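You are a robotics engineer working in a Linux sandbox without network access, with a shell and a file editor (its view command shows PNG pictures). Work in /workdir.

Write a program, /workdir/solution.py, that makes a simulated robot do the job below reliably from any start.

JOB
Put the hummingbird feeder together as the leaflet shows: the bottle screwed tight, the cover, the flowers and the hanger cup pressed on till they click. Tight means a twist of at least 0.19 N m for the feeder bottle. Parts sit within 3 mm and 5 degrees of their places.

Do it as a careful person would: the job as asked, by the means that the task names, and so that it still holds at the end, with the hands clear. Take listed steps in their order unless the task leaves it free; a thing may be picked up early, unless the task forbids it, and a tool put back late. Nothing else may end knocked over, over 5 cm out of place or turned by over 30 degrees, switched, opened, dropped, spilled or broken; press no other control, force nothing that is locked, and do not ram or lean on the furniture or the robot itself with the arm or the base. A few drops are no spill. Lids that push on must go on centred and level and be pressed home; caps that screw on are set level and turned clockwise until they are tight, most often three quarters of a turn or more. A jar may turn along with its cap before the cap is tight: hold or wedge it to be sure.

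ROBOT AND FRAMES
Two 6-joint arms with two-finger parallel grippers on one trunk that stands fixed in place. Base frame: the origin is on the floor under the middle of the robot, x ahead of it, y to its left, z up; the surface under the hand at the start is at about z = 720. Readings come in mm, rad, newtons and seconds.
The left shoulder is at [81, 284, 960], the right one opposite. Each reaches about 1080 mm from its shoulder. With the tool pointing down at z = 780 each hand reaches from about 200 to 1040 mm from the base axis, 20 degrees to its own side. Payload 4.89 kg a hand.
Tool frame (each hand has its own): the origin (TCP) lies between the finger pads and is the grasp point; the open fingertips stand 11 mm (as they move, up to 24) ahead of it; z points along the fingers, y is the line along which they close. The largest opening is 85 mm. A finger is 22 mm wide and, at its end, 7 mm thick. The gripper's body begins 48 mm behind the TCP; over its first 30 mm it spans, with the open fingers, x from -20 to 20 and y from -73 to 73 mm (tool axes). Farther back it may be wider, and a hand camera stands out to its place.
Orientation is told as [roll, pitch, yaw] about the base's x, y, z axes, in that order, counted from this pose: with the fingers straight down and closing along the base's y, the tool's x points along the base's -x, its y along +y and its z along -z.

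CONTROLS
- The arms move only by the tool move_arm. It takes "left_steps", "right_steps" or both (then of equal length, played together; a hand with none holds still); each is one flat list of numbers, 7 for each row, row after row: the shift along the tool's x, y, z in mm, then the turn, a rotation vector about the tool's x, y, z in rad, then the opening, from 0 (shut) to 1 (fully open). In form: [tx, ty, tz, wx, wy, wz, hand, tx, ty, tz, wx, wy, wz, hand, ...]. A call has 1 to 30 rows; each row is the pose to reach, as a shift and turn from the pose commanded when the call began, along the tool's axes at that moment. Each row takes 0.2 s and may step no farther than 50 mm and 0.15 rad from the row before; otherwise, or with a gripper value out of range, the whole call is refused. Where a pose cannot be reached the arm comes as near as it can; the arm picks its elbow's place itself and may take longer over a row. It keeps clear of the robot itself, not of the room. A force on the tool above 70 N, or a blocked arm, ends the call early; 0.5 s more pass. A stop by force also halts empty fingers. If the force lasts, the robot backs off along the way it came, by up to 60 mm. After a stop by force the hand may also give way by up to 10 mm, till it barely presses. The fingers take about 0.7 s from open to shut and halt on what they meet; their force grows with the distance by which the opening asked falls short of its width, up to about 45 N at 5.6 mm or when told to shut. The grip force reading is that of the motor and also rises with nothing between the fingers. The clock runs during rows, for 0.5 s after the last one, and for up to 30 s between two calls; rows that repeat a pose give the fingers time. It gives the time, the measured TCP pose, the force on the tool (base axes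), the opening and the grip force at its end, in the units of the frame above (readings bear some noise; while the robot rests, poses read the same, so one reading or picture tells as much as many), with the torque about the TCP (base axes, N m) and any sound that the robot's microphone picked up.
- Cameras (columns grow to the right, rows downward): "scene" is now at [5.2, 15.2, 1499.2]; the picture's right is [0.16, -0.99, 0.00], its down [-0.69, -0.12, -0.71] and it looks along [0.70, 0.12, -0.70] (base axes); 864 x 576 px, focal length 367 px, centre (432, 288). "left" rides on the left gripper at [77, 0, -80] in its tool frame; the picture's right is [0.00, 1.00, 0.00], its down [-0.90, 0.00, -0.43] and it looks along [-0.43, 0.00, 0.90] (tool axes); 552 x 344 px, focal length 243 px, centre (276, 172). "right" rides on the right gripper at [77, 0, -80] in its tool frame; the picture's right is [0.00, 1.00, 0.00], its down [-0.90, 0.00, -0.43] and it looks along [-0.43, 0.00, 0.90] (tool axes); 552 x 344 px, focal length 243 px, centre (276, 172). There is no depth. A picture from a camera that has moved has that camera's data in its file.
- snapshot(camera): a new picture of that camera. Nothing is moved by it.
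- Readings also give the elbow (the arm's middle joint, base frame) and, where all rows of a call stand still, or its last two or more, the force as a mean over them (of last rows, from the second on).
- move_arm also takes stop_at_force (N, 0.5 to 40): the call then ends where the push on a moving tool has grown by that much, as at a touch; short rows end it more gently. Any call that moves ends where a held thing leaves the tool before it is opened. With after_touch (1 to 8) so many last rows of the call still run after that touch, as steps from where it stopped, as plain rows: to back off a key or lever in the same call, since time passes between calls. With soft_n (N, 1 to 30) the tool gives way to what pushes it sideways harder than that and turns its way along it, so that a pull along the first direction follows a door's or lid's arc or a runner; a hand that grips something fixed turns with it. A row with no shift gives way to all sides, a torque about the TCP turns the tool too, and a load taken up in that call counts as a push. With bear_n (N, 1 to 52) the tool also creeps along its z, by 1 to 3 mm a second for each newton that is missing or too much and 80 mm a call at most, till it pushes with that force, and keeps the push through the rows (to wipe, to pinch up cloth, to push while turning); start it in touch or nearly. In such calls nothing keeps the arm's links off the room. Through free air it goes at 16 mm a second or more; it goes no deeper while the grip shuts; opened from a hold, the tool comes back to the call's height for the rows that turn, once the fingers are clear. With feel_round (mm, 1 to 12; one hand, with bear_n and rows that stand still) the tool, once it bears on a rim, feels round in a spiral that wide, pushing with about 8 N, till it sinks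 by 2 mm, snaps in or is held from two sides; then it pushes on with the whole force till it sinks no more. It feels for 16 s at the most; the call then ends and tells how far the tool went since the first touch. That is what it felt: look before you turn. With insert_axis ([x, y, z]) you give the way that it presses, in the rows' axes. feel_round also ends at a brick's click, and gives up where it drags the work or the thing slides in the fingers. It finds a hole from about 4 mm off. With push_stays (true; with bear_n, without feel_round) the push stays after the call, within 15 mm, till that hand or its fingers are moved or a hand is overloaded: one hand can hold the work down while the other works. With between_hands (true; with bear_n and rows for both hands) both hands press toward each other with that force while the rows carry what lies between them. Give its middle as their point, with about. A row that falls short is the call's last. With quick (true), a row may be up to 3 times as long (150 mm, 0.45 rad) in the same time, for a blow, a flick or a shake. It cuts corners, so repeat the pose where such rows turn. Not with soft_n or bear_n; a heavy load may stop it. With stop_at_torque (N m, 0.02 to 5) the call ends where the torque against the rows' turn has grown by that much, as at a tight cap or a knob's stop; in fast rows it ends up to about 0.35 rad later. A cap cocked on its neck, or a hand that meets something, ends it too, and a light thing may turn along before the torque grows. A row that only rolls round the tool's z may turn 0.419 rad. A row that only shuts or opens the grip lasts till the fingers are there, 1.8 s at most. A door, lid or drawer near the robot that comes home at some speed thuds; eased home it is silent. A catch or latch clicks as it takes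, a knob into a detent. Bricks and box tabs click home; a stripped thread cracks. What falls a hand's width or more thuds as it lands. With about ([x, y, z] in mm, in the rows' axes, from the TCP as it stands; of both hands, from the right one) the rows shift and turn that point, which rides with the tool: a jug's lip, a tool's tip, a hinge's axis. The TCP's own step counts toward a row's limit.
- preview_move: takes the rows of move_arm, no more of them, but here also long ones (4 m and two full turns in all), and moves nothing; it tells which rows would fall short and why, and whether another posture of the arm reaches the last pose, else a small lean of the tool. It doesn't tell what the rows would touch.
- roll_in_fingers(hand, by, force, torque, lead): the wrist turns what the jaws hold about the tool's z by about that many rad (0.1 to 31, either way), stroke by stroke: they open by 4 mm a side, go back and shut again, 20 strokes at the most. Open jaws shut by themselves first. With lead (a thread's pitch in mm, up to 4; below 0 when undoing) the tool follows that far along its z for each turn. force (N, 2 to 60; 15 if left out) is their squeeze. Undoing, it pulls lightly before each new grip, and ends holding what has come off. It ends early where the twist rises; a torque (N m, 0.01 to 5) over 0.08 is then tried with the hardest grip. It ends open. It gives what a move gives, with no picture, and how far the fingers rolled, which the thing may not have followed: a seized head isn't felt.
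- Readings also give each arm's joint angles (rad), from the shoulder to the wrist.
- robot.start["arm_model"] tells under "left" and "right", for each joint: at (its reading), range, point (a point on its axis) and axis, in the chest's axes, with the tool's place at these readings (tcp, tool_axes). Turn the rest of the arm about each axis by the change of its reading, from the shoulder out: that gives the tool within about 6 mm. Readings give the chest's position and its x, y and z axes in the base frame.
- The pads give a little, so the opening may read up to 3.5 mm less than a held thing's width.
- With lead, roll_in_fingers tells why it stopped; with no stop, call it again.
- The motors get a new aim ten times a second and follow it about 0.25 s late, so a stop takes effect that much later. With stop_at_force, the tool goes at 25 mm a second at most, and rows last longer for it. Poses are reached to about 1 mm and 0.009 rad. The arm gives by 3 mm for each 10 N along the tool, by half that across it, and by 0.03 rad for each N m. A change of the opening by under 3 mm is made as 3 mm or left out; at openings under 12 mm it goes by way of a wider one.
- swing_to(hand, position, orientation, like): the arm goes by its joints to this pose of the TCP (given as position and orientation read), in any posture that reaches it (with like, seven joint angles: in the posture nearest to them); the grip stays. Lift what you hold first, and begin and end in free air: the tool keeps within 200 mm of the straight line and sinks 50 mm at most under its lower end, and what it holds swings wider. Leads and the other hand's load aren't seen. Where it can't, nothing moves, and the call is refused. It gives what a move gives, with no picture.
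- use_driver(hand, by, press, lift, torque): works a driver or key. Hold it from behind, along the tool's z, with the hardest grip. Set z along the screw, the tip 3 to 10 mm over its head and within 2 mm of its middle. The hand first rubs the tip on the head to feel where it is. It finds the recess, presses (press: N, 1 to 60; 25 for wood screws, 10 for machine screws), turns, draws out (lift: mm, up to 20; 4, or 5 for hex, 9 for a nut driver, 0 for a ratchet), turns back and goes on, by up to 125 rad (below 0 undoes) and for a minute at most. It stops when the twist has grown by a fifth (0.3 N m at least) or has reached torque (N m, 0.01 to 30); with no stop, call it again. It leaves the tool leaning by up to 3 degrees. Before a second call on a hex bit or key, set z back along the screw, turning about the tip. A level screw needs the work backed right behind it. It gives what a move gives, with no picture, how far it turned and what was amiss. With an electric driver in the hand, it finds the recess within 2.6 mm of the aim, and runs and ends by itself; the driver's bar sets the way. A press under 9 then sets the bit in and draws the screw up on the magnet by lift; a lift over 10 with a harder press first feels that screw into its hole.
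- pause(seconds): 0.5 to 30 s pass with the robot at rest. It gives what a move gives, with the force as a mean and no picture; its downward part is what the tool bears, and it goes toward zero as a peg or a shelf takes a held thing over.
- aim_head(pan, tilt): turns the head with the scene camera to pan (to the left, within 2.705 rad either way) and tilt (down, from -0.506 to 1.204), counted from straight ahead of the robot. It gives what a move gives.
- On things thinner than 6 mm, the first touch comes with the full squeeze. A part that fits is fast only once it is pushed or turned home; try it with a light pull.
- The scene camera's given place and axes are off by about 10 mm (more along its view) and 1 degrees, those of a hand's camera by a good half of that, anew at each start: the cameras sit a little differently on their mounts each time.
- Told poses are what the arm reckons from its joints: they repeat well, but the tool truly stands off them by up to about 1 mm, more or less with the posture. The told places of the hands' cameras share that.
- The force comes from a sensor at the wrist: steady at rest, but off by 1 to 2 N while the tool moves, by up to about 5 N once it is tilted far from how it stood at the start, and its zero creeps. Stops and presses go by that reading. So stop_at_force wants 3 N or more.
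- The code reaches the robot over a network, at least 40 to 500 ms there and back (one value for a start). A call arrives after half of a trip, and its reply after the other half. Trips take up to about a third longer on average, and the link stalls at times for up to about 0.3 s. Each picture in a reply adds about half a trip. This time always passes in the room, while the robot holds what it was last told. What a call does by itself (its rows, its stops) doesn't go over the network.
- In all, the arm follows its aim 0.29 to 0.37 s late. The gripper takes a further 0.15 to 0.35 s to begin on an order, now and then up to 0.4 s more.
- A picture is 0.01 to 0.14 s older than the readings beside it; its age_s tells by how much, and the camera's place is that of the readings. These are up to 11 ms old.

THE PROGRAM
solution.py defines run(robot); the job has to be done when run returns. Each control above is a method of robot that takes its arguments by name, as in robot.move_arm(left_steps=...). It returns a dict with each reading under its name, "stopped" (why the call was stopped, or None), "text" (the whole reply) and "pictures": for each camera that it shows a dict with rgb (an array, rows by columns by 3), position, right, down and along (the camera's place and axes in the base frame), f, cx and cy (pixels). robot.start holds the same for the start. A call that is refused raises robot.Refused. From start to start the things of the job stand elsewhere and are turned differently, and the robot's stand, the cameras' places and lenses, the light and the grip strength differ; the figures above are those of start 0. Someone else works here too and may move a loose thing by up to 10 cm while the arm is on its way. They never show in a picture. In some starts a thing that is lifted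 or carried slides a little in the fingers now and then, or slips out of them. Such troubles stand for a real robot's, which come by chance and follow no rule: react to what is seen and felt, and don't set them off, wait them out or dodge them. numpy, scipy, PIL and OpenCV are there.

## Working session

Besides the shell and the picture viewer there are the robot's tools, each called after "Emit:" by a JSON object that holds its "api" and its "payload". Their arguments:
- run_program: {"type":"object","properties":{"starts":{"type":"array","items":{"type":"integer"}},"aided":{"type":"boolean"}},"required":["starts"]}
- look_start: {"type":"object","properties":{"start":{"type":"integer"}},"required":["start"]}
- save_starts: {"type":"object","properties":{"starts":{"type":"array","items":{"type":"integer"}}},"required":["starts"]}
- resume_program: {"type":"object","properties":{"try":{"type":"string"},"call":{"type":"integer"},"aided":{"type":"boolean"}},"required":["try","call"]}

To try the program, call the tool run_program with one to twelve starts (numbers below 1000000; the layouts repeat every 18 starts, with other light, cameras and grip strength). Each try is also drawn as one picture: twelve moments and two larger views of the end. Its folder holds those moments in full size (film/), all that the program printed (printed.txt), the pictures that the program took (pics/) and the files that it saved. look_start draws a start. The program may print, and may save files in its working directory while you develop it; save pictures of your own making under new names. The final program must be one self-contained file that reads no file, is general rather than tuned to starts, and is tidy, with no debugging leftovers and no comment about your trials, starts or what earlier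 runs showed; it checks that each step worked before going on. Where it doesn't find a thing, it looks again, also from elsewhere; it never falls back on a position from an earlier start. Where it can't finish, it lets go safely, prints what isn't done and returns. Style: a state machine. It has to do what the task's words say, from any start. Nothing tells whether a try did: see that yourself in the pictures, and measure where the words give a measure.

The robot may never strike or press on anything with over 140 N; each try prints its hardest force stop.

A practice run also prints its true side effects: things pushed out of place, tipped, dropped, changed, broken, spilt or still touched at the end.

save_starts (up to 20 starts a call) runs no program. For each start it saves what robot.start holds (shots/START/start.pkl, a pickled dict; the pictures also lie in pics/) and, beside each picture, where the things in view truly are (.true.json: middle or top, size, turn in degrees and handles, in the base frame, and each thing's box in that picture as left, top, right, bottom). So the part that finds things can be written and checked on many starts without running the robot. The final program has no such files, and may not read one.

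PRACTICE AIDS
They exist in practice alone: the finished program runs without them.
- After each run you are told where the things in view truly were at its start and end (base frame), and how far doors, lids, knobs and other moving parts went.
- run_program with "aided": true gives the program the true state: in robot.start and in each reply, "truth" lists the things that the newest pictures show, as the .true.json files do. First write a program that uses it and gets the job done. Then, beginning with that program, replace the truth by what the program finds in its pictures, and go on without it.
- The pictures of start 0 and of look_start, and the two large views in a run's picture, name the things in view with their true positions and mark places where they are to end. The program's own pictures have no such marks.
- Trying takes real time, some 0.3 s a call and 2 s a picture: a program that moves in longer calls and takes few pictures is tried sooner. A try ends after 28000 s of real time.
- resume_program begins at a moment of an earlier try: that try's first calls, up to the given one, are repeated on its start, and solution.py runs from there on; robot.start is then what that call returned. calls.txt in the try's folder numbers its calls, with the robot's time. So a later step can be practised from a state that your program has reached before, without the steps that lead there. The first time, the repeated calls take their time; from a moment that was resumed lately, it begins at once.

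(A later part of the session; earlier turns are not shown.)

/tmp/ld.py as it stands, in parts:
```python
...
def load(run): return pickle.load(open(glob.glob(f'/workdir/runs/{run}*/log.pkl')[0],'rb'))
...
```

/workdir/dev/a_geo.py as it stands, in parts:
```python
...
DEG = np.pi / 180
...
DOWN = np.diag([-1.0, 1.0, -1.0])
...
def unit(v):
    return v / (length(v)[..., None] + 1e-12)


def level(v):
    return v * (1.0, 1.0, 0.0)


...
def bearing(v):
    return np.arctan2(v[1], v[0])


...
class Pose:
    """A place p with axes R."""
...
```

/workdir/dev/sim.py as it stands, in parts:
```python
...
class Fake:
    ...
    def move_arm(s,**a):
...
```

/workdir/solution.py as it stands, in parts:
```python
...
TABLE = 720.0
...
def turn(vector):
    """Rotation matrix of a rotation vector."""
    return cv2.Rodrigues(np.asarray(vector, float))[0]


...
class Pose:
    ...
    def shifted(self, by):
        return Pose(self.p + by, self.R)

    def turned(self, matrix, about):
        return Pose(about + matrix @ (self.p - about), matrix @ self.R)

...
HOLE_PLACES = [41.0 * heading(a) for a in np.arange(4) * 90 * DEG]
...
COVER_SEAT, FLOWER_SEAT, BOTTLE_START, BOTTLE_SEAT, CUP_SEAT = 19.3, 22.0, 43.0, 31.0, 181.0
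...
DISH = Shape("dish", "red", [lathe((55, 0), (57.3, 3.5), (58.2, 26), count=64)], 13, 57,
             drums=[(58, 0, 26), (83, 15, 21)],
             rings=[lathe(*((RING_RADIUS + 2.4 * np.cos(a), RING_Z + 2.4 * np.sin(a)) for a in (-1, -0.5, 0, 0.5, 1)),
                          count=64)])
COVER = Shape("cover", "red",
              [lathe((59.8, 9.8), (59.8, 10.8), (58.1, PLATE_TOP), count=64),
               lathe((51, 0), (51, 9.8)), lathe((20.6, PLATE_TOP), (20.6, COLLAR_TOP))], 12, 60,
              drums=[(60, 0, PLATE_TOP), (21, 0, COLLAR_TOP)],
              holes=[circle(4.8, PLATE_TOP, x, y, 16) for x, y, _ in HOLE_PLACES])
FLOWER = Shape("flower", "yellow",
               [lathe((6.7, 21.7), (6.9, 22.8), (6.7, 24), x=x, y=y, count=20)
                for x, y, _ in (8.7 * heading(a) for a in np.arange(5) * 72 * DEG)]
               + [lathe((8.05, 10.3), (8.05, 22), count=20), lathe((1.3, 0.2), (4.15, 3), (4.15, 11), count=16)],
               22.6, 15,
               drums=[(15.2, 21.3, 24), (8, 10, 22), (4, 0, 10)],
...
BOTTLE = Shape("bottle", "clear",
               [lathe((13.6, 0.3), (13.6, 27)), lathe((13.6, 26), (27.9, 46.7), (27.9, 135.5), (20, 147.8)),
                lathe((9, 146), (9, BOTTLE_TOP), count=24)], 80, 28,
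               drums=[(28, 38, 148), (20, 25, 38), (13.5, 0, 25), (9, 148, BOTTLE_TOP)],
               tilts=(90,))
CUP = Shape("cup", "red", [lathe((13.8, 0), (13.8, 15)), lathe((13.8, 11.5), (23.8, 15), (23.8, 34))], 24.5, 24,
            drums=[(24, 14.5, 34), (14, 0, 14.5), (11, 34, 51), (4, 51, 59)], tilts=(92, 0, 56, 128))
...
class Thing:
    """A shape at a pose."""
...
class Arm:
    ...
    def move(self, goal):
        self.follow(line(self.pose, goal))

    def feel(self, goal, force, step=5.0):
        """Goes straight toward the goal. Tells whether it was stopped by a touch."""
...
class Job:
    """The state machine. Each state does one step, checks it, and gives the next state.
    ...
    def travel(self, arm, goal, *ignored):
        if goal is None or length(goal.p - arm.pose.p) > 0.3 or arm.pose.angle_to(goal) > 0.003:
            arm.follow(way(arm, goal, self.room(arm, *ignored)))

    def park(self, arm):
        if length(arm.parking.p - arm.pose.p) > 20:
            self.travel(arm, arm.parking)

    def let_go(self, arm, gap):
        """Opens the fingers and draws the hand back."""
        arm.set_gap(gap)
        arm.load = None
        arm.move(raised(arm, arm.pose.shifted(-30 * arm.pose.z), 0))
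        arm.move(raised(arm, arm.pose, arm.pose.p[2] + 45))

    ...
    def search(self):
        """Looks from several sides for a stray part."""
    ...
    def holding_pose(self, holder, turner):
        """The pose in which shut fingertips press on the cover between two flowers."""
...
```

```bash
cd /workdir
cat > /tmp/head.py <<'E'


def _heard(r): return [l for l in r["text"].splitlines() if "heard" in l]
class _T:
    def __init__(s, robot, h="left"): s.robot, s.r, s.h = robot, dict(robot.start), h
    def pose(s): return Pose(s.r[s.h+"_position"], Rotation.from_euler("xyz", s.r[s.h+"_orientation"]).as_matrix() @ DOWN)
    def F(s): return np.array(s.r[s.h+"_contact_force"])
    def do(s, tag, rows, **o):
        s.r = s.robot.move_arm(**{s.h+"_steps": [float(x) for v in rows for x in (*v, 0, 0, 0, 0)]}, **o)
        print(tag, s.r[s.h+"_position"], s.r[s.h+"_contact_force"], s.r[s.h+"_torque"], _heard(s.r) or "", (s.r["stopped"] or "")[:30])
    def go(s, d, n=6, **o):
        v = np.array(d, float) @ s.pose().R
        s.do(f"go{d}", [v * min(k + 1, n) / n for k in range(n + 3)], **o)
    def press(s, f, n=10, d=(0, 0, 0), **o):
        v = np.array(d, float) @ s.pose().R
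        s.do(f"press{f}{o or ''}", [v] * n, bear_n=f, insert_axis=[float(c) for c in -Z @ s.pose().R], **o)
    def truth(s):
        print([(t["name"][7:], t["centre"]) for t in s.robot.snapshot(camera="scene")["truth"] if t["name"][7:] in ("dish", "cover", "cup")])
E
cat dev/a_geo.py /tmp/head.py > solution.py; cat >> solution.py <<'E'
def run(robot):
    t = _T(robot)
    t.press(30); t.press(42); t.press(52); t.press(2, 6)
    t.go([0, 0, 8]); t.truth(); t.go([0, 0, -10], stop_at_force=4)
    t.press(30); t.press(42); t.press(52); t.press(2, 6)
    t.go([0, 0, 8]); t.truth(); t.go([0, 0, -10], stop_at_force=4)
E
cat > /tmp/lat2.py <<'E'
import sys,glob,re
exec(open('/tmp/ld.py').read())
for d in sorted(sum((glob.glob('/workdir/runs/'+a+'*') for a in sys.argv[1:]),[])):
    try: t=open(d+'/trace.txt').read().split('\n')
    except: continue
    idx=[i for i,l in enumerate(t) if 'the cup is pressed home' in l]
    if not idx: continue
    i=idx[-1]; F=lambda l,k='F':np.array([float(x) for x in re.search(k+r'\[(.*?)\]',l).group(1).split(',')])
    j=max(k for k in range(i) if 'move_arm' in t[k] and ' {} ' in t[k]); z=F(t[j]); p0=F(t[j],' p')
    back=F([l for l in t[i:] if 'move_arm' in l][1],' p')-F(t[i-1],' p'); a=-unit(level(back)); b=np.cross(Z,a)
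    out=[]
    for l in t[j+1:i]:
        if 'bear_n' in l and "n': 2}" not in l: f=F(l)-z; q=F(l,' p')-p0; out.append(f"F({f@a:.1f},{f@b:.1f},{f[2]:.0f}) d({q@a:.1f},{q@b:.1f})")
    print(d[-9:],t[j].split()[3][0],f'dir{bearing(a)/DEG:.0f}',' '.join(out))
E
python3 /tmp/lat2.py 029 030
```

```text
start2002 l dir-16 F(-0.5,0.8,28) d(-0.4,-0.0)
start2003 l dir-28 F(2.1,-0.3,28) d(-0.1,0.4)
start2004 l dir-15 F(0.6,0.6,29) d(-0.2,-0.1)
start2005 l dir-16 F(0.5,0.5,28) d(0.6,-0.3)
start2006 l dir-31 F(0.6,1.5,26) d(0.3,-0.2)
start2007 l dir-0 F(0.6,0.8,28) d(0.5,0.0)
start2008 l dir-16 F(-0.7,-0.3,29) d(-1.0,0.4)
start2009 l dir0 F(0.9,1.1,30) d(-0.4,-0.6)
start2010 l dir-20 F(0.2,0.4,9) d(-0.5,-0.8) F(-1.9,1.5,27) d(-1.3,-0.9)
start2011 l dir-16 F(0.0,-0.1,8) d(-0.6,0.3) F(-1.2,0.8,26) d(-0.6,0.0) F(-0.6,1.3,35) d(-0.8,0.4)
start2013 l dir-16 F(0.1,0.1,27) d(-0.0,0.5)
start3006 l dir-91 F(1.2,-3.2,29) d(0.4,0.1)
start3007 l dir-89 F(1.8,-4.9,26) d(0.3,0.2)
start3009 l dir-90 F(0.8,-4.0,26) d(0.2,-0.3)
start3011 l dir-89 F(0.2,-2.2,29) d(-0.3,0.5) F(0.0,-3.3,37) d(-0.1,0.2)
start3013 l dir-89 F(1.8,-4.6,26) d(-0.8,0.2)
start3014 l dir-91 F(1.6,-4.4,28) d(-0.8,1.0)
start3015 l dir-89 F(3.1,-4.8,29) d(-0.4,0.9)
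start3017 l dir-89 F(1.4,-3.9,26) d(-0.4,0.7)
start3019 l dir91 F(1.7,2.3,24) d(-0.9,-0.8) F(2.8,3.3,34) d(-1.1,-0.7)
start3020 l dir89 F(1.0,0.9,29) d(-1.0,-0.6) F(3.1,2.3,38) d(-0.6,-0.2)
start3022 l dir90 F(0.3,0.0,9) d(-0.2,-0.7) F(0.9,1.7,27) d(-0.5,-1.0) F(3.3,6.8,38) d(-0.3,-0.7)
start3023 l dir-91 F(0.8,-1.9,27) d(-0.8,-0.0)
```

Emit:
{"api": "resume_program", "payload": {"try": "030_start3022", "call": 277, "aided": true}}

```text
start 3022: the program ran to its end; ended at 667 s after 14 calls; force stops 0; side effects: hf moat is still touched; picture: runs/032_start3022/film.png
truly, at the start (base frame, mm): feeder dish middle [704.0, 251.0, 733.0], turned 96.0 degrees; feeder cover middle [747.0, 497.0, 736.0], turned -91.0 degrees; feeder flower middle [802.0, 126.0, 732.0], turned -92.0 degrees; feeder flower middle [888.0, 182.0, 732.0], turned -15.0 degrees; feeder flower middle [660.0, -60.0, 732.0], turned 146.0 degrees; feeder flower middle [525.0, 154.0, 732.0], turned -144.0 degrees; feeder bottle middle [1017.0, 65.0, 748.0], turned 9.0 degrees; hanger cup middle [814.0, 612.0, 744.0], turned -13.0 degrees; flower block middle [725.0, -15.0, 729.0], turned -90.0 degrees; bottle block middle [860.0, 30.0, 732.0], turned -90.0 degrees
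truly, at the end (base frame, mm): feeder dish middle [705.0, 250.0, 733.0], turned 94.0 degrees; feeder cover middle [705.0, 250.0, 757.0], turned -85.0 degrees; feeder flower middle [736.0, 224.0, 756.0], turned -97.0 degrees; feeder flower middle [732.0, 281.0, 755.0], turned 20.0 degrees; feeder flower middle [679.0, 219.0, 756.0], turned -170.0 degrees; feeder flower middle [674.0, 277.0, 756.0], turned -140.0 degrees; feeder bottle middle [706.0, 251.0, 833.0], turned 64.0 degrees; hanger cup middle [707.0, 252.0, 933.0], turned -89.0 degrees; flower block middle [725.0, -15.0, 729.0], turned -90.0 degrees; bottle block middle [860.0, 30.0, 732.0], turned -90.0 degrees; leaflet middle [1085.0, 401.0, 853.0], turned -90.0 degrees
press30 [706.4, 246.0, 930.8] [-5.3, 1.9, 29.1] [-0.02, -0.15, 0.02]  
press42 [706.7, 245.9, 930.6] [-7.6, 3.9, 43.3] [-0.03, -0.02, 0.04]  
press52 [707.2, 245.5, 924.9] [-8.9, 1.5, 48.2] [0.16, 0.05, 0.0]  
press2 [706.8, 247.0, 926.5] [0.2, -0.9, 4.0] [0.0, -0.28, -0.04]  
go[0, 0, 8] [706.9, 247.5, 932.7] [-0.5, -0.4, -1.1] [0.03, -0.08, -0.06]  
[('dish', [705.0, 249.0, 733.0]), ('cover', [704.0, 249.0, 763.0]), ('cup', [707.0, 251.0, 939.0])]
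go[0, 0, -10] [706.5, 247.6, 926.8] [-1.1, 0.1, 1.8] [-0.02, -0.12, -0.05]  stopped in row 7 (left hand): 
press30 [706.4, 246.4, 925.7] [-5.3, -0.4, 31.2] [0.12, 0.13, 0.02]  
press42 [705.8, 245.8, 924.7] [-11.8, 1.2, 40.7] [0.11, 0.03, 0.01]  
press52 [706.0, 245.5, 921.1] [-14.1, 2.6, 50.8] [0.17, 0.07, 0.02]  
press2 [707.3, 247.6, 923.0] [-0.4, -0.8, 3.8] [-0.06, -0.13, -0.02]  
go[0, 0, 8] [707.3, 248.0, 929.4] [-0.5, -0.1, -1.0] [-0.02, -0.1, -0.05]  
[('dish', [705.0, 249.0, 733.0]), ('cover', [705.0, 250.0, 764.0]), ('cup', [707.0, 252.0, 939.0])]
go[0, 0, -10] [707.1, 248.0, 922.9] [-0.9, 0.0, 1.7] [-0.03, -0.14, -0.04]  stopped in row 7 (left hand):
```

```bash
cd /workdir && cat dev/a_geo.py /tmp/head.py > solution.py; cat >> solution.py <<'E'
def run(robot):
    t = _T(robot)
    t.go([0, 0, 30]); t.truth(); t.go([0, 0, -34], 16, stop_at_force=4); t.truth()
    t.press(15); t.press(25, d=(-.5, 0, 0)); t.press(34, d=(-.5, 0, 0)); t.press(42, d=(-.5, 0, 0)); t.press(2, 6)
    t.go([0, 0, 8]); t.truth(); t.go([0, 0, -10], stop_at_force=4)
    t.press(30, soft_n=2); t.press(38, soft_n=2);  t.press(2, 6)
E
```

```text
(no output)
```

Emit:
{"api": "resume_program", "payload": {"try": "030_start3022", "call": 277, "aided": true}}

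```text
start 3022: the program ran to its end; ended at 669 s after 15 calls; force stops 0; side effects: hf moat is still touched; picture: runs/033_start3022/film.png
truly, at the start (base frame, mm): feeder dish middle [704.0, 251.0, 733.0], turned 96.0 degrees; feeder cover middle [747.0, 497.0, 736.0], turned -91.0 degrees; feeder flower middle [802.0, 126.0, 732.0], turned -92.0 degrees; feeder flower middle [888.0, 182.0, 732.0], turned -15.0 degrees; feeder flower middle [660.0, -60.0, 732.0], turned 146.0 degrees; feeder flower middle [525.0, 154.0, 732.0], turned -144.0 degrees; feeder bottle middle [1017.0, 65.0, 748.0], turned 9.0 degrees; hanger cup middle [814.0, 612.0, 744.0], turned -13.0 degrees; flower block middle [725.0, -15.0, 729.0], turned -90.0 degrees; bottle block middle [860.0, 30.0, 732.0], turned -90.0 degrees
truly, at the end (base frame, mm): feeder dish middle [701.0, 250.0, 733.0], turned 93.0 degrees; feeder cover middle [701.0, 250.0, 757.0], turned -86.0 degrees; feeder flower middle [732.0, 223.0, 755.0], turned -97.0 degrees; feeder flower middle [728.0, 281.0, 755.0], turned 19.0 degrees; feeder flower middle [674.0, 219.0, 756.0], turned -171.0 degrees; feeder flower middle [670.0, 277.0, 756.0], turned -140.0 degrees; feeder bottle middle [702.0, 250.0, 832.0], turned 64.0 degrees; hanger cup middle [703.0, 251.0, 932.0], turned -90.0 degrees; flower block middle [725.0, -15.0, 729.0], turned -90.0 degrees; bottle block middle [860.0, 30.0, 732.0], turned -90.0 degrees; leaflet middle [1085.0, 401.0, 853.0], turned -90.0 degrees
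go[0, 0, 30] [706.9, 247.2, 960.3] [-0.3, -0.1, -1.3] [0.0, -0.09, -0.04]  
[('dish', [705.0, 249.0, 733.0]), ('cover', [704.0, 250.0, 785.0]), ('cup', [707.0, 250.0, 961.0])]
go[0, 0, -34] [707.5, 247.2, 932.3] [-0.5, -0.3, 1.4] [-0.07, -0.12, -0.01]  stopped in row 16 (left hand):
[('dish', [705.0, 249.0, 733.0]), ('cover', [705.0, 250.0, 757.0]), ('cup', [707.0, 250.0, 933.0])]
press15 [706.8, 246.6, 931.6] [-0.9, -0.4, 13.8] [0.01, -0.09, -0.01]  
press25 [705.8, 246.2, 930.6] [-6.0, 0.8, 23.7] [0.08, -0.19, 0.03]  
press34 [705.9, 246.1, 930.6] [-5.5, 1.6, 32.9] [0.06, -0.07, 0.04]  
press42 [706.0, 245.9, 930.5] [-3.8, 2.8, 39.5] [0.08, 0.02, 0.05]  
press2 [705.7, 246.9, 931.0] [0.5, -0.4, 1.5] [-0.04, -0.28, -0.04]  
go[0, 0, 8] [705.9, 247.2, 937.7] [-0.5, 0.1, -1.3] [-0.02, -0.11, -0.05]  
[('dish', [704.0, 249.0, 733.0]), ('cover', [703.0, 250.0, 763.0]), ('cup', [706.0, 250.0, 938.0])]
go[0, 0, -10] [705.8, 247.2, 932.3] [-0.5, 0.0, 1.2] [-0.02, -0.12, -0.01]  stopped in row 7 (left hand): 
press30{'soft_n': 2} [704.2, 246.4, 930.4] [-0.5, 0.0, 29.3] [-0.14, -0.25, -0.04]  
press38{'soft_n': 2} [704.2, 246.3, 930.3] [-1.5, 1.4, 38.5] [-0.09, -0.14, -0.02]  
press2 [702.7, 247.6, 931.9] [-0.6, -0.1, 3.4] [-0.02, -0.27, -0.04]
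```

```bash
cd /workdir && awk '/STATE mount/{c++} c==1' runs/030_start3022/trace.txt | head -16 | sed -e 's/stopped in row/STOP/; s/(\(left\|right\) hand): the force on the tool changed[a-z ,.]*//; s/move_arm //; s/stop_at_force/saf/; s/^   # //; s/  */ /g' | cut -c1-190; grep -n "bear_n': 18" -B3 runs/030_start3022/trace.txt | cut -c1-150; python3 - <<'E'
import pickle
L=pickle.load(open('/workdir/runs/030_start3022/log.pkl','rb'))
for e in L:
    if e['n']>240 or 40<e['n']<60:
        print(e['n'],e['tag'],[(t['name'][7:10],t['centre'],t['tilt']) for t in e['truth'] if t['name'] in('feeder cover','feeder dish','feeder bottle')])
E
```

```text
STATE mount cpu33
42 t126.8 left n16 {} p[646.5, 371.6, 837.4] F[0.7, 0.2, -1.1] Tz-0.01 gap42.0 
pic 15 held cover [644. 371. 816.] tilt0.3 s0.84 ERR[0.3 0.8 0.9] truetilt0 seen0.78 surp0.7 dfoot [-0. -0.1 0.1] dang 0.2 foot [644.3 370.9 799.4]
pic 15 feeder True dish [704. 251. 733.] tilt0.0 s0.82 ERR[0.3 0.2 0. ] truetilt0 yaw-25.0 off x5.08 y-133.78 z79.4
44 t130.9 left n15 {} p[706.2, 252.0, 794.6] F[0.6, -0.5, -0.7] Tz-0.02 gap42.0 
pic 16 held cover [704. 251. 773.] tilt0.2 s0.87 ERR[0.1 0.3 1.5] truetilt0 seen0.78 surp1.1 dfoot [ 0.2 0. -0.4] dang 0.4 foot [704. 251.3 757. ]
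pic 16 feeder True dish [704. 251. 733.] tilt0.0 s0.82 ERR[-0.1 0.5 0. ] truetilt0 yaw-24.0 off x-0.05 y0.20 z37.0
46 t132.5 left n3 {} p[706.1, 251.7, 787.1] F[0.2, -0.5, -1.0] Tz-0.02 gap42.0 
47 t134.5 left n9 {'saf': 4} p[706.5, 251.7, 778.8] F[0.3, -0.2, 0.8] Tz-0.02 gap42.0 STOP 7 
48 t137.3 left n10 {'bear_n': 42} p[706.8, 252.0, 775.6] F[-9.0, 1.1, 40.7] Tz-0.01 gap42.0 ['heard: snap']
49 t139.3 left n6 {'bear_n': 2} p[706.3, 251.9, 775.5] F[1.3, -0.5, 2.8] Tz-0.03 gap42.0 
PRINT the cover is pressed home
50 t140.9 left n1 {} p[706.4, 252.0, 774.6] F[0.2, -0.4, -0.1] Tz-0.02 gap58.8 
51 t142.3 left n3 {} p[710.7, 254.2, 804.4] F[0.3, -0.8, -0.5] Tz-0.05 gap58.8 
52 t143.9 left n4 {} p[710.5, 254.0, 849.6] F[0.1, -0.3, -0.5] Tz-0.03 gap58.8 
STATE choose cpu33
230-186 t403.3 move_arm right n29 {} p[616.2, 242.5, 839.9] F[-0.6, -0.1, -0.5] Tz-0.01 gap0.0  
231-187 t404.9 move_arm right n4 {} p[647.1, 246.6, 787.6] F[-0.6, -0.1, -0.3] Tz-0.01 gap0.0  
232-188 t407.6 move_arm right n10 {'stop_at_force': 5} p[647.4, 246.4, 775.9] F[-0.4, 0.4, 0.7] Tz-0.02 gap0.0 stopped in row 10 (right hand): the for
233:189 t410.4 move_arm right n10 {'bear_n': 18, 'push_stays': True} p[647.2, 246.6, 775.6] F[-2.8, -4.0, 18.5] Tz-0.05 gap0.0  
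41 mount [('dis', [704.0, 251.0, 733.0], 0), ('cov', [754.0, 498.0, 814.0], 1), ('bot', [1017.0, 65.0, 748.0], 90)]
43 mount [('dis', [704.0, 251.0, 733.0], 0), ('cov', [644.0, 370.0, 815.0], 0), ('bot', [1017.0, 65.0, 748.0], 90)]
45 mount [('dis', [704.0, 251.0, 733.0], 0), ('cov', [704.0, 251.0, 772.0], 0), ('bot', [1017.0, 65.0, 748.0], 90)]
54 approach [('dis', [704.0, 251.0, 733.0], 0), ('cov', [704.0, 251.0, 756.0], 0), ('bot', [1017.0, 65.0, 748.0], 90)]
58 pick [('dis', [704.0, 251.0, 733.0], 0), ('cov', [704.0, 251.0, 756.0], 0), ('bot', [1017.0, 65.0, 748.0], 90)]
241 approach [('dis', [706.0, 250.0, 733.0], 0), ('cov', [706.0, 250.0, 756.0], 0), ('bot', [706.0, 250.0, 831.0], 0)]
245 pick [('dis', [706.0, 250.0, 733.0], 0), ('cov', [706.0, 250.0, 756.0], 0), ('bot', [706.0, 250.0, 831.0], 0)]
249 lift [('dis', [706.0, 250.0, 733.0], 0), ('cov', [706.0, 250.0, 756.0], 0), ('bot', [706.0, 250.0, 831.0], 0)]
256 approach [('dis', [706.0, 250.0, 733.0], 0), ('cov', [706.0, 250.0, 756.0], 0), ('bot', [706.0, 250.0, 831.0], 0)]
260 pick [('dis', [706.0, 250.0, 733.0], 0), ('cov', [706.0, 250.0, 756.0], 0), ('bot', [706.0, 250.0, 831.0], 0)]
264 lift [('dis', [706.0, 250.0, 733.0], 0), ('cov', [706.0, 250.0, 756.0], 0), ('bot', [706.0, 250.0, 831.0], 0)]
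265 mount [('dis', [706.0, 250.0, 733.0], 0), ('cov', [706.0, 250.0, 756.0], 0), ('bot', [706.0, 250.0, 831.0], 0)]
268 mount [('dis', [706.0, 250.0, 733.0], 0), ('cov', [706.0, 250.0, 756.0], 0), ('bot', [706.0, 250.0, 831.0], 0)]
270 mount [('dis', [706.0, 250.0, 733.0], 0), ('cov', [706.0, 250.0, 756.0], 0), ('bot', [706.0, 250.0, 831.0], 0)]
283 inspect [('dis', [707.0, 250.0, 733.0], 0), ('cov', [706.0, 250.0, 755.0], 0), ('bot', [706.0, 250.0, 831.0], 0)]
285 inspect [('dis', [707.0, 250.0, 733.0], 0), ('cov', [706.0, 250.0, 755.0], 0), ('bot', [706.0, 250.0, 831.0], 0)]
```

```bash
cd /workdir && cat dev/a_geo.py /tmp/head.py > solution.py; cat >> solution.py <<'E'
def run(robot):
    t = _T(robot)
    t.go([0, 0, 45]); t.go([1.0, 0, -36]); t.truth(); t.go([0, 0, -14], 10, stop_at_force=4); t.truth()
    t.press(15, soft_n=1.5); t.truth(); t.press(30, soft_n=1.5); t.press(42, soft_n=1.5); t.truth(); t.press(47, soft_n=1.5); t.press(52, soft_n=1.5); t.truth(); t.press(2, 6)
    t.go([0, 0, 8]); t.truth(); t.go([0, 0, -10], stop_at_force=4)
E
```

```text
(no output)
```

Emit:
{"api": "resume_program", "payload": {"try": "030_start3022", "call": 277, "aided": true}}

```text
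start 3022: the program ran to its end; ended at 666 s after 17 calls; force stops 0; side effects: hf moat is still touched; picture: runs/034_start3022/film.png
truly, at the start (base frame, mm): feeder dish middle [704.0, 251.0, 733.0], turned 96.0 degrees; feeder cover middle [747.0, 497.0, 736.0], turned -91.0 degrees; feeder flower middle [802.0, 126.0, 732.0], turned -92.0 degrees; feeder flower middle [888.0, 182.0, 732.0], turned -15.0 degrees; feeder flower middle [660.0, -60.0, 732.0], turned 146.0 degrees; feeder flower middle [525.0, 154.0, 732.0], turned -144.0 degrees; feeder bottle middle [1017.0, 65.0, 748.0], turned 9.0 degrees; hanger cup middle [814.0, 612.0, 744.0], turned -13.0 degrees; flower block middle [725.0, -15.0, 729.0], turned -90.0 degrees; bottle block middle [860.0, 30.0, 732.0], turned -90.0 degrees
truly, at the end (base frame, mm): feeder dish middle [701.0, 250.0, 733.0], turned 93.0 degrees; feeder cover middle [702.0, 251.0, 757.0], turned -86.0 degrees; feeder flower middle [733.0, 224.0, 756.0], turned -97.0 degrees; feeder flower middle [728.0, 281.0, 755.0], turned 19.0 degrees; feeder flower middle [675.0, 220.0, 757.0], turned -171.0 degrees; feeder flower middle [671.0, 277.0, 756.0], turned -140.0 degrees; feeder bottle middle [703.0, 251.0, 833.0], turned 64.0 degrees; hanger cup middle [704.0, 252.0, 933.0], turned -90.0 degrees; flower block middle [725.0, -15.0, 729.0], turned -90.0 degrees; bottle block middle [860.0, 30.0, 732.0], turned -90.0 degrees; leaflet middle [1085.0, 401.0, 853.0], turned -90.0 degrees
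go[0, 0, 45] [706.9, 247.6, 975.4] [-0.4, 0.0, -1.2] [-0.01, -0.1, -0.04]  
go[1.0, 0, -36] [708.4, 247.4, 939.5] [-0.2, 0.1, -0.6] [-0.09, -0.06, -0.01]  
[('dish', [705.0, 249.0, 733.0]), ('cover', [706.0, 250.0, 764.0]), ('cup', [708.0, 250.0, 940.0])]
go[0, 0, -14] [708.5, 247.5, 932.5] [-0.3, 0.0, 1.1] [-0.06, -0.17, -0.01]  stopped in row 8 (left hand): 
[('dish', [706.0, 250.0, 733.0]), ('cover', [706.0, 250.0, 757.0]), ('cup', [708.0, 251.0, 933.0])]
press15{'soft_n': 1.5} [708.2, 247.0, 931.6] [-1.2, -0.1, 14.2] [-0.01, -0.08, -0.03]  
[('dish', [706.0, 250.0, 733.0]), ('cover', [707.0, 250.0, 756.0]), ('cup', [708.0, 250.0, 932.0])]
press30{'soft_n': 1.5} [706.8, 246.5, 930.6] [-1.5, -0.4, 30.1] [-0.08, -0.02, 0.01]  
press42{'soft_n': 1.5} [706.7, 246.5, 930.5] [-0.4, 0.8, 40.7] [0.16, -0.03, 0.03]  
[('dish', [706.0, 250.0, 733.0]), ('cover', [707.0, 250.0, 755.0]), ('cup', [707.0, 250.0, 931.0])]
press47{'soft_n': 1.5} [706.7, 246.4, 930.5] [-1.2, 1.4, 46.0] [0.11, 0.02, 0.02]  
press52{'soft_n': 1.5} [706.5, 246.3, 926.5] [1.6, -0.1, 48.3] [0.08, -0.03, -0.01]  
[('dish', [706.0, 250.0, 733.0]), ('cover', [707.0, 250.0, 755.0]), ('cup', [706.0, 250.0, 931.0])]
press2 [705.1, 248.3, 928.2] [-0.3, -0.2, 3.6] [0.02, -0.27, -0.05]  
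go[0, 0, 8] [704.1, 249.1, 934.5] [-0.4, -0.1, -1.2] [0.0, -0.07, -0.02]  
[('dish', [701.0, 250.0, 733.0]), ('cover', [701.0, 251.0, 763.0]), ('cup', [704.0, 252.0, 939.0])]
go[0, 0, -10] [704.3, 248.9, 928.4] [-0.7, -0.4, 1.7] [-0.03, -0.14, -0.02]  stopped in row 7 (left hand):
```

```bash
cd /workdir && cat > /tmp/mk.py <<'E'


class _R:
    def __init__(s, robot):
        s.robot, s.Refused = robot, robot.Refused
        s.start = dict(robot.start)
        s.start["pictures"] = {n: robot.snapshot(camera=n)["pictures"][n] for n in ("left", "right")}
    def __getattr__(s, name):
        def f(**a):
            r = getattr(s.robot, name)(**a)
            h = "left" if "left_steps" in a else "right"
            heard = [l for l in r["text"].splitlines() if "heard" in l]
            if heard or "bear_n" in a or "stop_at_force" in a:
                print(h, {k: v for k, v in a.items() if "steps" not in k and "axis" not in k}, r[h + "_position"], r[h + "_contact_force"], heard or "")
            return r
        return f
def _truth(robot):
    print([(t["name"][7:], t["centre"]) for t in robot.snapshot(camera="scene")["truth"] if t["name"][7:] in ("dish", "cover", "cup")])
def _job(robot, xy, yaw, cup=True):
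    j = Job(_R(robot))
    j.feeder = Thing(DISH, Pose((*xy, TABLE), turn(yaw * DEG * Z)))
    j.mounted = [Thing(COVER, Pose(COVER_SEAT * Z))] + [Thing(FLOWER, Pose(p + FLOWER_SEAT * Z)) for p in HOLE_PLACES] + [Thing(BOTTLE, Pose(BOTTLE_SEAT * Z))] + [Thing(CUP, Pose(CUP_SEAT * Z))] * cup
    return j
E
cat dev/[a-f]_*.py /tmp/mk.py > solution.py; cat >> solution.py <<'E'
def run(robot):
    j = _job(robot, (706, 250), 49.2)
    left, right = j.arms
    left.opening = 0
    j.let_go(left, 66); j.park(left)
    def prod():
        pose = j.holding_pose(right, left)[1]
        right.opening = 0
        j.travel(right, pose.shifted(25 * Z - 50 * pose.z)); right.move(pose.shifted(10 * Z)); right.feel(pose.shifted(-6 * Z), 5, 2.0)
        for f in (20, 40, 52): right.press(f)
        _truth(robot)
        right.press(2, 6); right.move(pose.shifted(10 * Z)); right.move(pose.shifted(25 * Z - 50 * pose.z)); j.park(right)
    prod(); _truth(robot)
E
```

```text
(no output)
```

Emit:
{"api": "resume_program", "payload": {"try": "030_start3022", "call": 277, "aided": true}}

```text
start 3022: the program ran to its end; ended at 679 s after 18 calls; force stops 0; side effects: none; picture: runs/035_start3022/film.png
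truly, at the start (base frame, mm): feeder dish middle [704.0, 251.0, 733.0], turned 96.0 degrees; feeder cover middle [747.0, 497.0, 736.0], turned -91.0 degrees; feeder flower middle [802.0, 126.0, 732.0], turned -92.0 degrees; feeder flower middle [888.0, 182.0, 732.0], turned -15.0 degrees; feeder flower middle [660.0, -60.0, 732.0], turned 146.0 degrees; feeder flower middle [525.0, 154.0, 732.0], turned -144.0 degrees; feeder bottle middle [1017.0, 65.0, 748.0], turned 9.0 degrees; hanger cup middle [814.0, 612.0, 744.0], turned -13.0 degrees; flower block middle [725.0, -15.0, 729.0], turned -90.0 degrees; bottle block middle [860.0, 30.0, 732.0], turned -90.0 degrees
truly, at the end (base frame, mm): feeder dish middle [707.0, 250.0, 733.0], turned 94.0 degrees; feeder cover middle [707.0, 250.0, 755.0], turned -86.0 degrees; feeder flower middle [737.0, 223.0, 754.0], turned -97.0 degrees; feeder flower middle [733.0, 281.0, 754.0], turned 19.0 degrees; feeder flower middle [680.0, 219.0, 754.0], turned -171.0 degrees; feeder flower middle [676.0, 277.0, 754.0], turned -140.0 degrees; feeder bottle middle [707.0, 250.0, 831.0], turned 64.0 degrees; hanger cup middle [707.0, 250.0, 931.0], turned -90.0 degrees
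right {'stop_at_force': 5} [648.8, 246.2, 775.7] [-0.8, 0.2, 0.4] 
right {'bear_n': 20} [648.6, 246.4, 775.4] [-3.3, -4.6, 19.4] 
right {'bear_n': 40} [648.5, 246.7, 775.2] [-5.4, -8.7, 39.5] 
right {'bear_n': 52} [648.4, 247.1, 775.1] [-6.4, -9.1, 51.8] 
[('dish', [707.0, 250.0, 733.0]), ('cover', [707.0, 250.0, 756.0]), ('cup', [707.0, 250.0, 931.0])]
right {'bear_n': 2} [649.3, 246.9, 775.7] [-1.0, 1.8, 3.1] 
[('dish', [707.0, 250.0, 733.0]), ('cover', [707.0, 250.0, 755.0]), ('cup', [707.0, 250.0, 931.0])]
```

```bash
cd /workdir && cat dev/[a-f]_*.py /tmp/mk.py > solution.py; cat >> solution.py <<'E'
def run(robot):
    j = _job(robot, (706, 250), 49.2)
    left, right = j.arms
    left.opening = 0
    p0 = left.pose
    left.move(p0.shifted(40 * Z)); left.move(p0.shifted(130 * Z)); _truth(robot)
    p1 = p0.turned(turn(0.6 * DEG * -Y), p0.p).shifted(-0.5 * X)
    left.move(p1.shifted(14 * Z)); _truth(robot)
    left.feel(p1.shifted(-4 * Z), 4, 2.0); _truth(robot)
    for f in (20, 42): left.press(f, soft_n=1.5)
    left.press(2, 6)
    _truth(robot)
    j.let_go(left, 66); j.park(left); _truth(robot)
    def prod():
        pose = j.holding_pose(right, left)[1]
        right.opening = 0
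        j.travel(right, pose.shifted(25 * Z - 50 * pose.z)); right.move(pose.shifted(10 * Z)); right.feel(pose.shifted(-6 * Z), 5, 2.0)
        for f in (20, 40, 52): right.press(f)
        _truth(robot)
        right.press(2, 6); right.move(pose.shifted(10 * Z)); right.move(pose.shifted(25 * Z - 50 * pose.z)); j.park(right)
    prod(); _truth(robot)
E
```

```text
(no output)
```

Emit:
{"api": "resume_program", "payload": {"try": "030_start3022", "call": 277, "aided": true}}

```text
start 3022: the program ran to its end; ended at 695 s after 30 calls; force stops 0; side effects: none; picture: runs/036_start3022/film.png
truly, at the start (base frame, mm): feeder dish middle [704.0, 251.0, 733.0], turned 96.0 degrees; feeder cover middle [747.0, 497.0, 736.0], turned -91.0 degrees; feeder flower middle [802.0, 126.0, 732.0], turned -92.0 degrees; feeder flower middle [888.0, 182.0, 732.0], turned -15.0 degrees; feeder flower middle [660.0, -60.0, 732.0], turned 146.0 degrees; feeder flower middle [525.0, 154.0, 732.0], turned -144.0 degrees; feeder bottle middle [1017.0, 65.0, 748.0], turned 9.0 degrees; hanger cup middle [814.0, 612.0, 744.0], turned -13.0 degrees; flower block middle [725.0, -15.0, 729.0], turned -90.0 degrees; bottle block middle [860.0, 30.0, 732.0], turned -90.0 degrees
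truly, at the end (base frame, mm): feeder dish middle [707.0, 251.0, 733.0], turned 94.0 degrees; feeder cover middle [706.0, 251.0, 755.0], turned -86.0 degrees; feeder flower middle [737.0, 224.0, 754.0], turned -97.0 degrees; feeder flower middle [732.0, 282.0, 754.0], turned 19.0 degrees; feeder flower middle [679.0, 220.0, 754.0], turned -171.0 degrees; feeder flower middle [675.0, 277.0, 754.0], turned -140.0 degrees; feeder bottle middle [706.0, 251.0, 831.0], turned 64.0 degrees; hanger cup middle [706.0, 251.0, 931.0], turned -90.0 degrees
[('dish', [705.0, 250.0, 733.0]), ('cover', [705.0, 249.0, 886.0]), ('cup', [707.0, 250.0, 1062.0])]
[('dish', [705.0, 250.0, 733.0]), ('cover', [708.0, 248.0, 770.0]), ('cup', [706.0, 249.0, 945.0])]
left {'stop_at_force': 4} [706.8, 246.7, 932.3] [0.1, -0.2, 1.3] 
[('dish', [708.0, 249.0, 733.0]), ('cover', [708.0, 249.0, 757.0]), ('cup', [707.0, 250.0, 932.0])]
left {'bear_n': 20, 'soft_n': 1.5} [707.9, 245.6, 930.6] [1.1, 0.0, 18.4] 
left {'bear_n': 42, 'soft_n': 1.5} [708.0, 245.3, 930.5] [0.2, 1.2, 41.1] 
left {'bear_n': 2} [706.2, 247.0, 931.0] [0.4, -0.7, 1.4] 
[('dish', [706.0, 250.0, 733.0]), ('cover', [705.0, 250.0, 756.0]), ('cup', [706.0, 250.0, 931.0])]
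[('dish', [706.0, 250.0, 733.0]), ('cover', [705.0, 250.0, 755.0]), ('cup', [705.0, 250.0, 931.0])]
right {'stop_at_force': 5} [647.7, 245.6, 775.8] [-1.2, 0.4, 0.7] 
right {'bear_n': 20} [647.6, 245.8, 775.5] [-2.9, -4.9, 19.6] 
right {'bear_n': 40} [647.5, 246.1, 775.3] [-5.2, -9.2, 39.4] 
right {'bear_n': 52} [647.6, 246.3, 775.2] [-6.5, -9.1, 52.4] 
[('dish', [707.0, 251.0, 733.0]), ('cover', [706.0, 251.0, 756.0]), ('cup', [706.0, 251.0, 931.0])]
right {'bear_n': 2} [648.6, 246.5, 775.7] [-1.3, 1.4, 3.0] 
[('dish', [707.0, 251.0, 733.0]), ('cover', [706.0, 251.0, 755.0]), ('cup', [706.0, 251.0, 931.0])]
```

```bash
cd /workdir && cat dev/a_geo.py /tmp/head.py > solution.py; cat >> solution.py <<'E'
def run(robot):
    t = _T(robot)
    t.press(10, soft_n=1.5); t.press(28, soft_n=1.5); t.press(38, soft_n=1.5); t.press(2, 6, soft_n=1.5); t.truth()
    t.go([0, 0, 12]); t.truth(); t.go([0, 0, -14], stop_at_force=4); t.truth()
E
```

```text
(no output)
```

Emit:
{"api": "resume_program", "payload": {"try": "030_start3022", "call": 273, "aided": true}}

```text
start 3022: the program ran to its end; ended at 642 s after 9 calls; force stops 0; side effects: hf moat is still touched; picture: runs/037_start3022/film.png
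truly, at the start (base frame, mm): feeder dish middle [704.0, 251.0, 733.0], turned 96.0 degrees; feeder cover middle [747.0, 497.0, 736.0], turned -91.0 degrees; feeder flower middle [802.0, 126.0, 732.0], turned -92.0 degrees; feeder flower middle [888.0, 182.0, 732.0], turned -15.0 degrees; feeder flower middle [660.0, -60.0, 732.0], turned 146.0 degrees; feeder flower middle [525.0, 154.0, 732.0], turned -144.0 degrees; feeder bottle middle [1017.0, 65.0, 748.0], turned 9.0 degrees; hanger cup middle [814.0, 612.0, 744.0], turned -13.0 degrees; flower block middle [725.0, -15.0, 729.0], turned -90.0 degrees; bottle block middle [860.0, 30.0, 732.0], turned -90.0 degrees
truly, at the end (base frame, mm): feeder dish middle [705.0, 249.0, 734.0], turned 94.0 degrees; feeder cover middle [705.0, 249.0, 756.0], turned -86.0 degrees; feeder flower middle [736.0, 222.0, 755.0], turned -97.0 degrees; feeder flower middle [732.0, 280.0, 755.0], turned 19.0 degrees; feeder flower middle [678.0, 218.0, 755.0], turned -171.0 degrees; feeder flower middle [674.0, 276.0, 755.0], turned -140.0 degrees; feeder bottle middle [705.0, 250.0, 832.0], turned 64.0 degrees; hanger cup middle [706.0, 251.0, 932.0], turned -90.0 degrees; flower block middle [725.0, -15.0, 729.0], turned -90.0 degrees; bottle block middle [860.0, 30.0, 732.0], turned -90.0 degrees; leaflet middle [1085.0, 401.0, 853.0], turned -90.0 degrees
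press10{'soft_n': 1.5} [707.1, 246.5, 932.2] [-1.8, -0.9, 10.0] [-0.03, -0.12, -0.04]  
press28{'soft_n': 1.5} [706.9, 246.2, 931.6] [-0.1, -0.4, 27.0] [0.07, -0.15, -0.07]  
press38{'soft_n': 1.5} [706.6, 246.4, 930.7] [-1.0, 0.9, 39.1] [0.06, -0.13, -0.11] ['heard: snap'] 
press2{'soft_n': 1.5} [705.5, 247.7, 930.9] [-0.8, -0.3, 2.9] [0.25, -0.08, -0.02]  
[('dish', [705.0, 250.0, 733.0]), ('cover', [705.0, 250.0, 756.0]), ('cup', [705.0, 251.0, 931.0])]
go[0, 0, 12] [705.4, 248.4, 941.8] [-0.6, 0.1, -1.9] [-0.02, -0.11, -0.06]  
[('dish', [705.0, 249.0, 744.0]), ('cover', [705.0, 249.0, 767.0]), ('cup', [705.0, 252.0, 942.0])]
go[0, 0, -14] [705.8, 247.9, 931.5] [-0.3, -0.2, -1.1] [-0.07, -0.07, -0.01]  stopped in row 7 (left hand): 
[('dish', [705.0, 249.0, 734.0]), ('cover', [705.0, 249.0, 756.0]), ('cup', [706.0, 251.0, 932.0])]
```

```bash
cd /workdir
cat > /tmp/lat3.py <<'E'
import sys,glob,re,numpy as np
for d in sorted(sum((glob.glob('/workdir/runs/'+a+'*') for a in sys.argv[1:]),[])):
    try: t=open(d+'/trace.txt').read().split('\n')
    except: continue
    F=lambda l,k='F':np.array([float(x) for x in re.search(k+r'\[(.*?)\]',l).group(1).split(',')])
    i=[k for k,l in enumerate(t) if 'push_stays' in l]
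    if not i: continue
    i=i[0]; j=[k for k,l in enumerate(t) if 'bottle took' in l][0]; holder=t[i].split()[3]
    L=[l for l in t[i+1:j] if 'move_arm' in l and l.split()[3]!=holder]; z=F(L[0])
    G=[F(l)-z for l in L if re.search(r'gap5\d',l)]; G=np.array(G)
    h=F(t[i])-F(t[i-2])
    print(d[-9:],f'lat{np.hypot(G[:,0],G[:,1]).max():.1f} z{G[:,2].min():.0f}..{G[:,2].max():.0f} hold{np.hypot(*h[:2]):.1f}')
E
python3 /tmp/lat3.py 026 027 029 030 | paste - - -; awk '/push_stays/{c=1} c&&/bottle took/{exit} c' runs/030_start3022/trace.txt | sed -e 's/stopped in row/STOP/; s/(\(left\|right\) hand): the .*//; s/move_arm //; s/stop_at_force/saf/; s/^   # //; s/  */ /g' | cut -c1-130
```

```text
6_start54 lat4.8 z-0..4 hold2.1	6_start58 lat4.7 z0..3 hold1.8	6_start61 lat4.5 z0..3 hold2.3
6_start62 lat3.3 z-0..3 hold1.4	6_start64 lat5.1 z-1..2 hold1.4	6_start67 lat5.2 z-1..2 hold3.1
7_start55 lat4.9 z0..3 hold0.9	7_start56 lat4.9 z-0..3 hold3.7	7_start57 lat5.2 z-0..3 hold1.6
7_start59 lat4.1 z-1..3 hold1.6	7_start60 lat4.4 z0..3 hold2.1	7_start63 lat4.9 z-1..2 hold3.7
7_start65 lat4.3 z-0..3 hold4.2	7_start66 lat4.9 z-1..2 hold2.8	7_start68 lat4.5 z0..3 hold1.8
7_start69 lat3.6 z-0..3 hold2.4	7_start70 lat3.7 z-1..2 hold3.7	7_start71 lat4.1 z-0..3 hold2.8
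start2002 lat4.3 z-1..2 hold0.9	start2003 lat5.5 z-0..3 hold3.2	start2004 lat3.5 z-0..2 hold2.5
start2005 lat4.1 z-0..2 hold3.7	start2006 lat5.0 z-1..3 hold0.8	start2007 lat3.8 z-1..2 hold1.9
start2008 lat4.1 z-1..3 hold2.0	start2009 lat4.2 z-1..2 hold3.0	start2010 lat4.6 z0..4 hold3.1
start2011 lat4.9 z-1..3 hold2.4	start2012 lat4.6 z0..3 hold3.4	start2013 lat3.3 z-0..3 hold2.4
start3006 lat4.4 z-1..3 hold1.9	start3007 lat4.8 z-1..2 hold1.2	start3009 lat5.4 z0..4 hold2.9
start3011 lat4.0 z-1..4 hold1.9	start3013 lat4.4 z-0..2 hold3.6	start3014 lat5.5 z-1..2 hold0.5
start3015 lat4.8 z-1..2 hold3.5	start3017 lat4.4 z-0..3 hold3.7	start3019 lat5.1 z-0..2 hold1.6
start3020 lat4.7 z0..3 hold2.4	start3022 lat4.3 z-0..2 hold4.5	start3023 lat3.8 z-1..2 hold1.2
189 t410.4 right n10 {'bear_n': 18, 'push_stays': True} p[647.2, 246.6, 775.6] F[-2.8, -4.0, 18.5] Tz-0.05 gap0.0 
pic 52 feeder True dish [706. 254. 733.] tilt0.0 s0.82 ERR[-0.3 1.6 0. ] truetilt0 yaw52.1 
191 t415.4 left n20 {} p[706.0, 253.5, 983.8] F[-0.5, -0.2, -0.4] Tz0.0 gap72.4 
192 t420.4 left n21 {'saf': 8} p[705.4, 253.1, 888.3] F[0.0, 0.2, 0.0] Tz0.01 gap72.4 
193 t422.6 left n1 {} p[705.2, 254.0, 889.4] F[0.8, 0.5, 1.7] Tz-0.01 gap55.2 
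194 t433.8 left n30 {'stop_at_torque': 0.1} p[705.5, 252.8, 886.7] F[1.3, -1.8, 1.7] Tz0.04 gap55.2 
195 t435.2 left n1 {} p[705.4, 253.5, 885.7] F[-0.9, 0.1, -0.2] Tz-0.01 gap72.0 
196 t442.0 left n30 {} p[705.7, 253.4, 885.4] F[-0.2, -0.3, -0.9] Tz-0.02 gap72.0 
197 t444.2 left n7 {} p[705.6, 253.4, 885.7] F[0.1, -0.2, -0.5] Tz-0.01 gap72.0 
198 t446.4 left n1 {} p[705.7, 253.6, 886.0] F[1.0, 0.2, -0.7] Tz-0.01 gap56.0 
199 t457.6 left n30 {'stop_at_torque': 0.1} p[705.9, 253.5, 883.4] F[0.3, 0.8, 1.2] Tz0.05 gap56.0 
200 t459.2 left n1 {} p[705.7, 253.3, 882.5] F[-0.3, -0.3, -0.4] Tz0.01 gap72.4 
201 t466.0 left n30 {} p[705.4, 253.2, 883.1] F[0.1, -0.3, -0.5] Tz0.01 gap72.4 
202 t468.2 left n7 {} p[705.5, 254.0, 883.5] F[-0.6, -0.3, -0.7] Tz-0.01 gap72.4 
203 t470.4 left n1 {} p[705.5, 253.9, 883.2] F[0.3, -0.8, -0.5] Tz0.01 gap55.6 
204 t479.6 left n30 {'stop_at_torque': 0.1} p[706.2, 253.6, 880.6] F[0.4, -0.5, -0.2] Tz0.03 gap55.6 
205 t481.0 left n1 {} p[706.0, 254.5, 880.9] F[-0.2, -0.3, -0.5] Tz0.0 gap72.0 
206 t487.8 left n30 {} p[705.6, 253.2, 880.3] F[-0.2, -0.2, -0.2] Tz-0.01 gap72.0 
207 t490.0 left n7 {} p[705.5, 253.7, 880.0] F[0.1, -0.1, -0.4] Tz-0.01 gap72.0 
208 t492.3 left n1 {} p[705.4, 253.8, 880.5] F[1.4, 0.7, 2.1] Tz-0.01 gap55.2 
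209 t504.6 left n30 {'stop_at_torque': 0.1} p[706.0, 253.3, 877.9] F[1.5, -0.9, 1.6] Tz0.05 gap55.2 
210 t506.2 left n1 {} p[706.0, 253.9, 877.4] F[-0.1, 0.1, -0.3] Tz-0.01 gap71.6 
211 t513.0 left n30 {} p[705.1, 253.0, 877.5] F[-0.5, -0.2, -0.3] Tz0.01 gap71.6 
212 t515.2 left n7 {} p[705.9, 253.8, 878.1] F[-0.6, -0.5, 0.0] Tz0.01 gap71.6 
213 t517.5 left n1 {} p[705.8, 253.7, 878.7] F[0.9, -0.1, 1.9] Tz0.0 gap56.0 
214 t522.4 left n30 {'stop_at_torque': 0.1} p[705.7, 253.7, 877.8] F[0.8, 0.6, 0.4] Tz-0.12 gap56.0 STOP 13 
215 t523.8 left n3 {} p[705.8, 253.5, 877.7] F[0.7, -0.6, -0.2] Tz0.15 gap56.0 
216 t525.2 left n3 {} p[706.2, 253.4, 877.6] F[-2.4, -0.3, -0.4] Tz0.21 gap56.0 
217 t526.6 left n3 {} p[705.9, 253.1, 877.6] F[0.7, -1.3, -0.2] Tz0.18 gap56.0 
218 t528.0 left n3 {} p[706.1, 253.2, 877.6] F[-1.1, -3.3, -0.2] Tz0.27 gap56.0 
219 t529.4 left n3 {} p[705.7, 253.3, 877.7] F[0.8, -3.0, -0.2] Tz0.29 gap56.0 
220 t530.8 left n3 {} p[706.0, 253.3, 877.6] F[-0.6, -3.5, -0.1] Tz0.3 gap56.0 
221 t532.2 left n3 {} p[705.6, 253.3, 877.7] F[0.4, -3.4, 0.0] Tz0.29 gap56.0 
222 t533.5 left n3 {} p[706.0, 253.1, 877.6] F[-1.4, -3.9, -0.1] Tz0.3 gap56.0 
223 t534.9 left n3 {} p[706.1, 253.1, 877.5] F[-1.6, -3.9, -0.2] Tz0.33 gap56.0 
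224 t536.3 left n3 {} p[705.7, 253.1, 877.6] F[0.1, -3.7, 0.0] Tz0.31 gap56.0 
225 t537.7 left n3 {} p[706.0, 253.0, 877.5] F[-1.3, -4.4, 0.0] Tz0.35 gap56.0 
226 t539.2 left n3 {} p[705.7, 253.0, 877.6] F[-0.3, -3.9, -0.1] Tz0.31 gap56.0 
227 t540.5 left n3 {} p[706.0, 252.9, 877.5] F[-2.3, -4.0, -0.3] Tz0.28 gap56.0 
228 t541.9 left n3 {} p[705.7, 252.9, 877.6] F[-0.1, -3.7, -0.2] Tz0.32 gap56.0 
229 t543.3 left n3 {} p[705.9, 252.8, 877.5] F[-2.1, -4.0, 0.1] Tz0.35 gap56.0 
230 t544.7 left n3 {} p[706.0, 252.8, 877.5] F[-2.7, -3.9, -0.2] Tz0.36 gap56.0 
231 t546.5 left n1 {} p[705.6, 252.6, 877.8] F[-0.7, 0.2, -0.3] Tz0.01 gap72.4 
232 t548.3 left n5 {} p[705.8, 253.5, 967.5] F[-0.5, -0.1, -0.4] Tz0.0 gap72.4 
233 t549.7 right n3 {} p[647.8, 244.4, 776.8] F[-0.7, 0.0, -0.4] Tz-0.03 gap0.0 
234 t550.9 right n2 {} p[647.5, 247.0, 787.3] F[-0.8, 0.0, -1.1] Tz-0.05 gap0.0 
235 t552.5 right n4 {} p[615.9, 242.2, 840.8] F[-0.1, -0.1, -0.7] Tz-0.01 gap0.0 
236 t559.1 right n29 {} p[447.7, -598.3, 1083.4] F[-0.3, 0.6, -0.2] Tz-0.02 gap0.0 
237 t560.2 right n2 {} p[449.9, -599.3, 1080.3] F[-0.3, 0.8, 0.5] Tz-0.01 gap0.0 
238 t563.0 left n8 {} p[705.6, 253.6, 983.5] F[-0.6, -0.2, -0.5] Tz-0.01 gap85.2 
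pic 53 feeder True dish [706. 250. 733.] tilt0.0 s0.82 ERR[-0.2 0.4 0. ] truetilt0 yaw49.6 
```

```bash
cd /workdir && cat dev/a_geo.py /tmp/head.py > solution.py; cat >> solution.py <<'E'
def run(robot):
    import builtins
    t = _T(robot)
    z = t.F()
    out = []
    globals()["print"] = lambda *a: None
    t.press(36)
    for k in range(14):
        t.press(36, 3, d=(0.6, 0, 0))
        out.append(f"{np.hypot(*(t.F() - z)[:2]):.1f}/{t.r['left_torque'][1]:.2f}/{t.r['left_position'][0]}{_heard(t.r) or ''}")
        if _heard(t.r): break
    builtins.print(" ".join(out))
E
for n in 3007 3015 3017 3023; do grep "'bear_n': 2}" runs/030_start$n/trace.txt | tail -1 | cut -c1-20; done
```

```text
256 t580.2 move_arm 
253 t676.0 move_arm 
280 t699.4 move_arm 
257 t597.7 move_arm 
```

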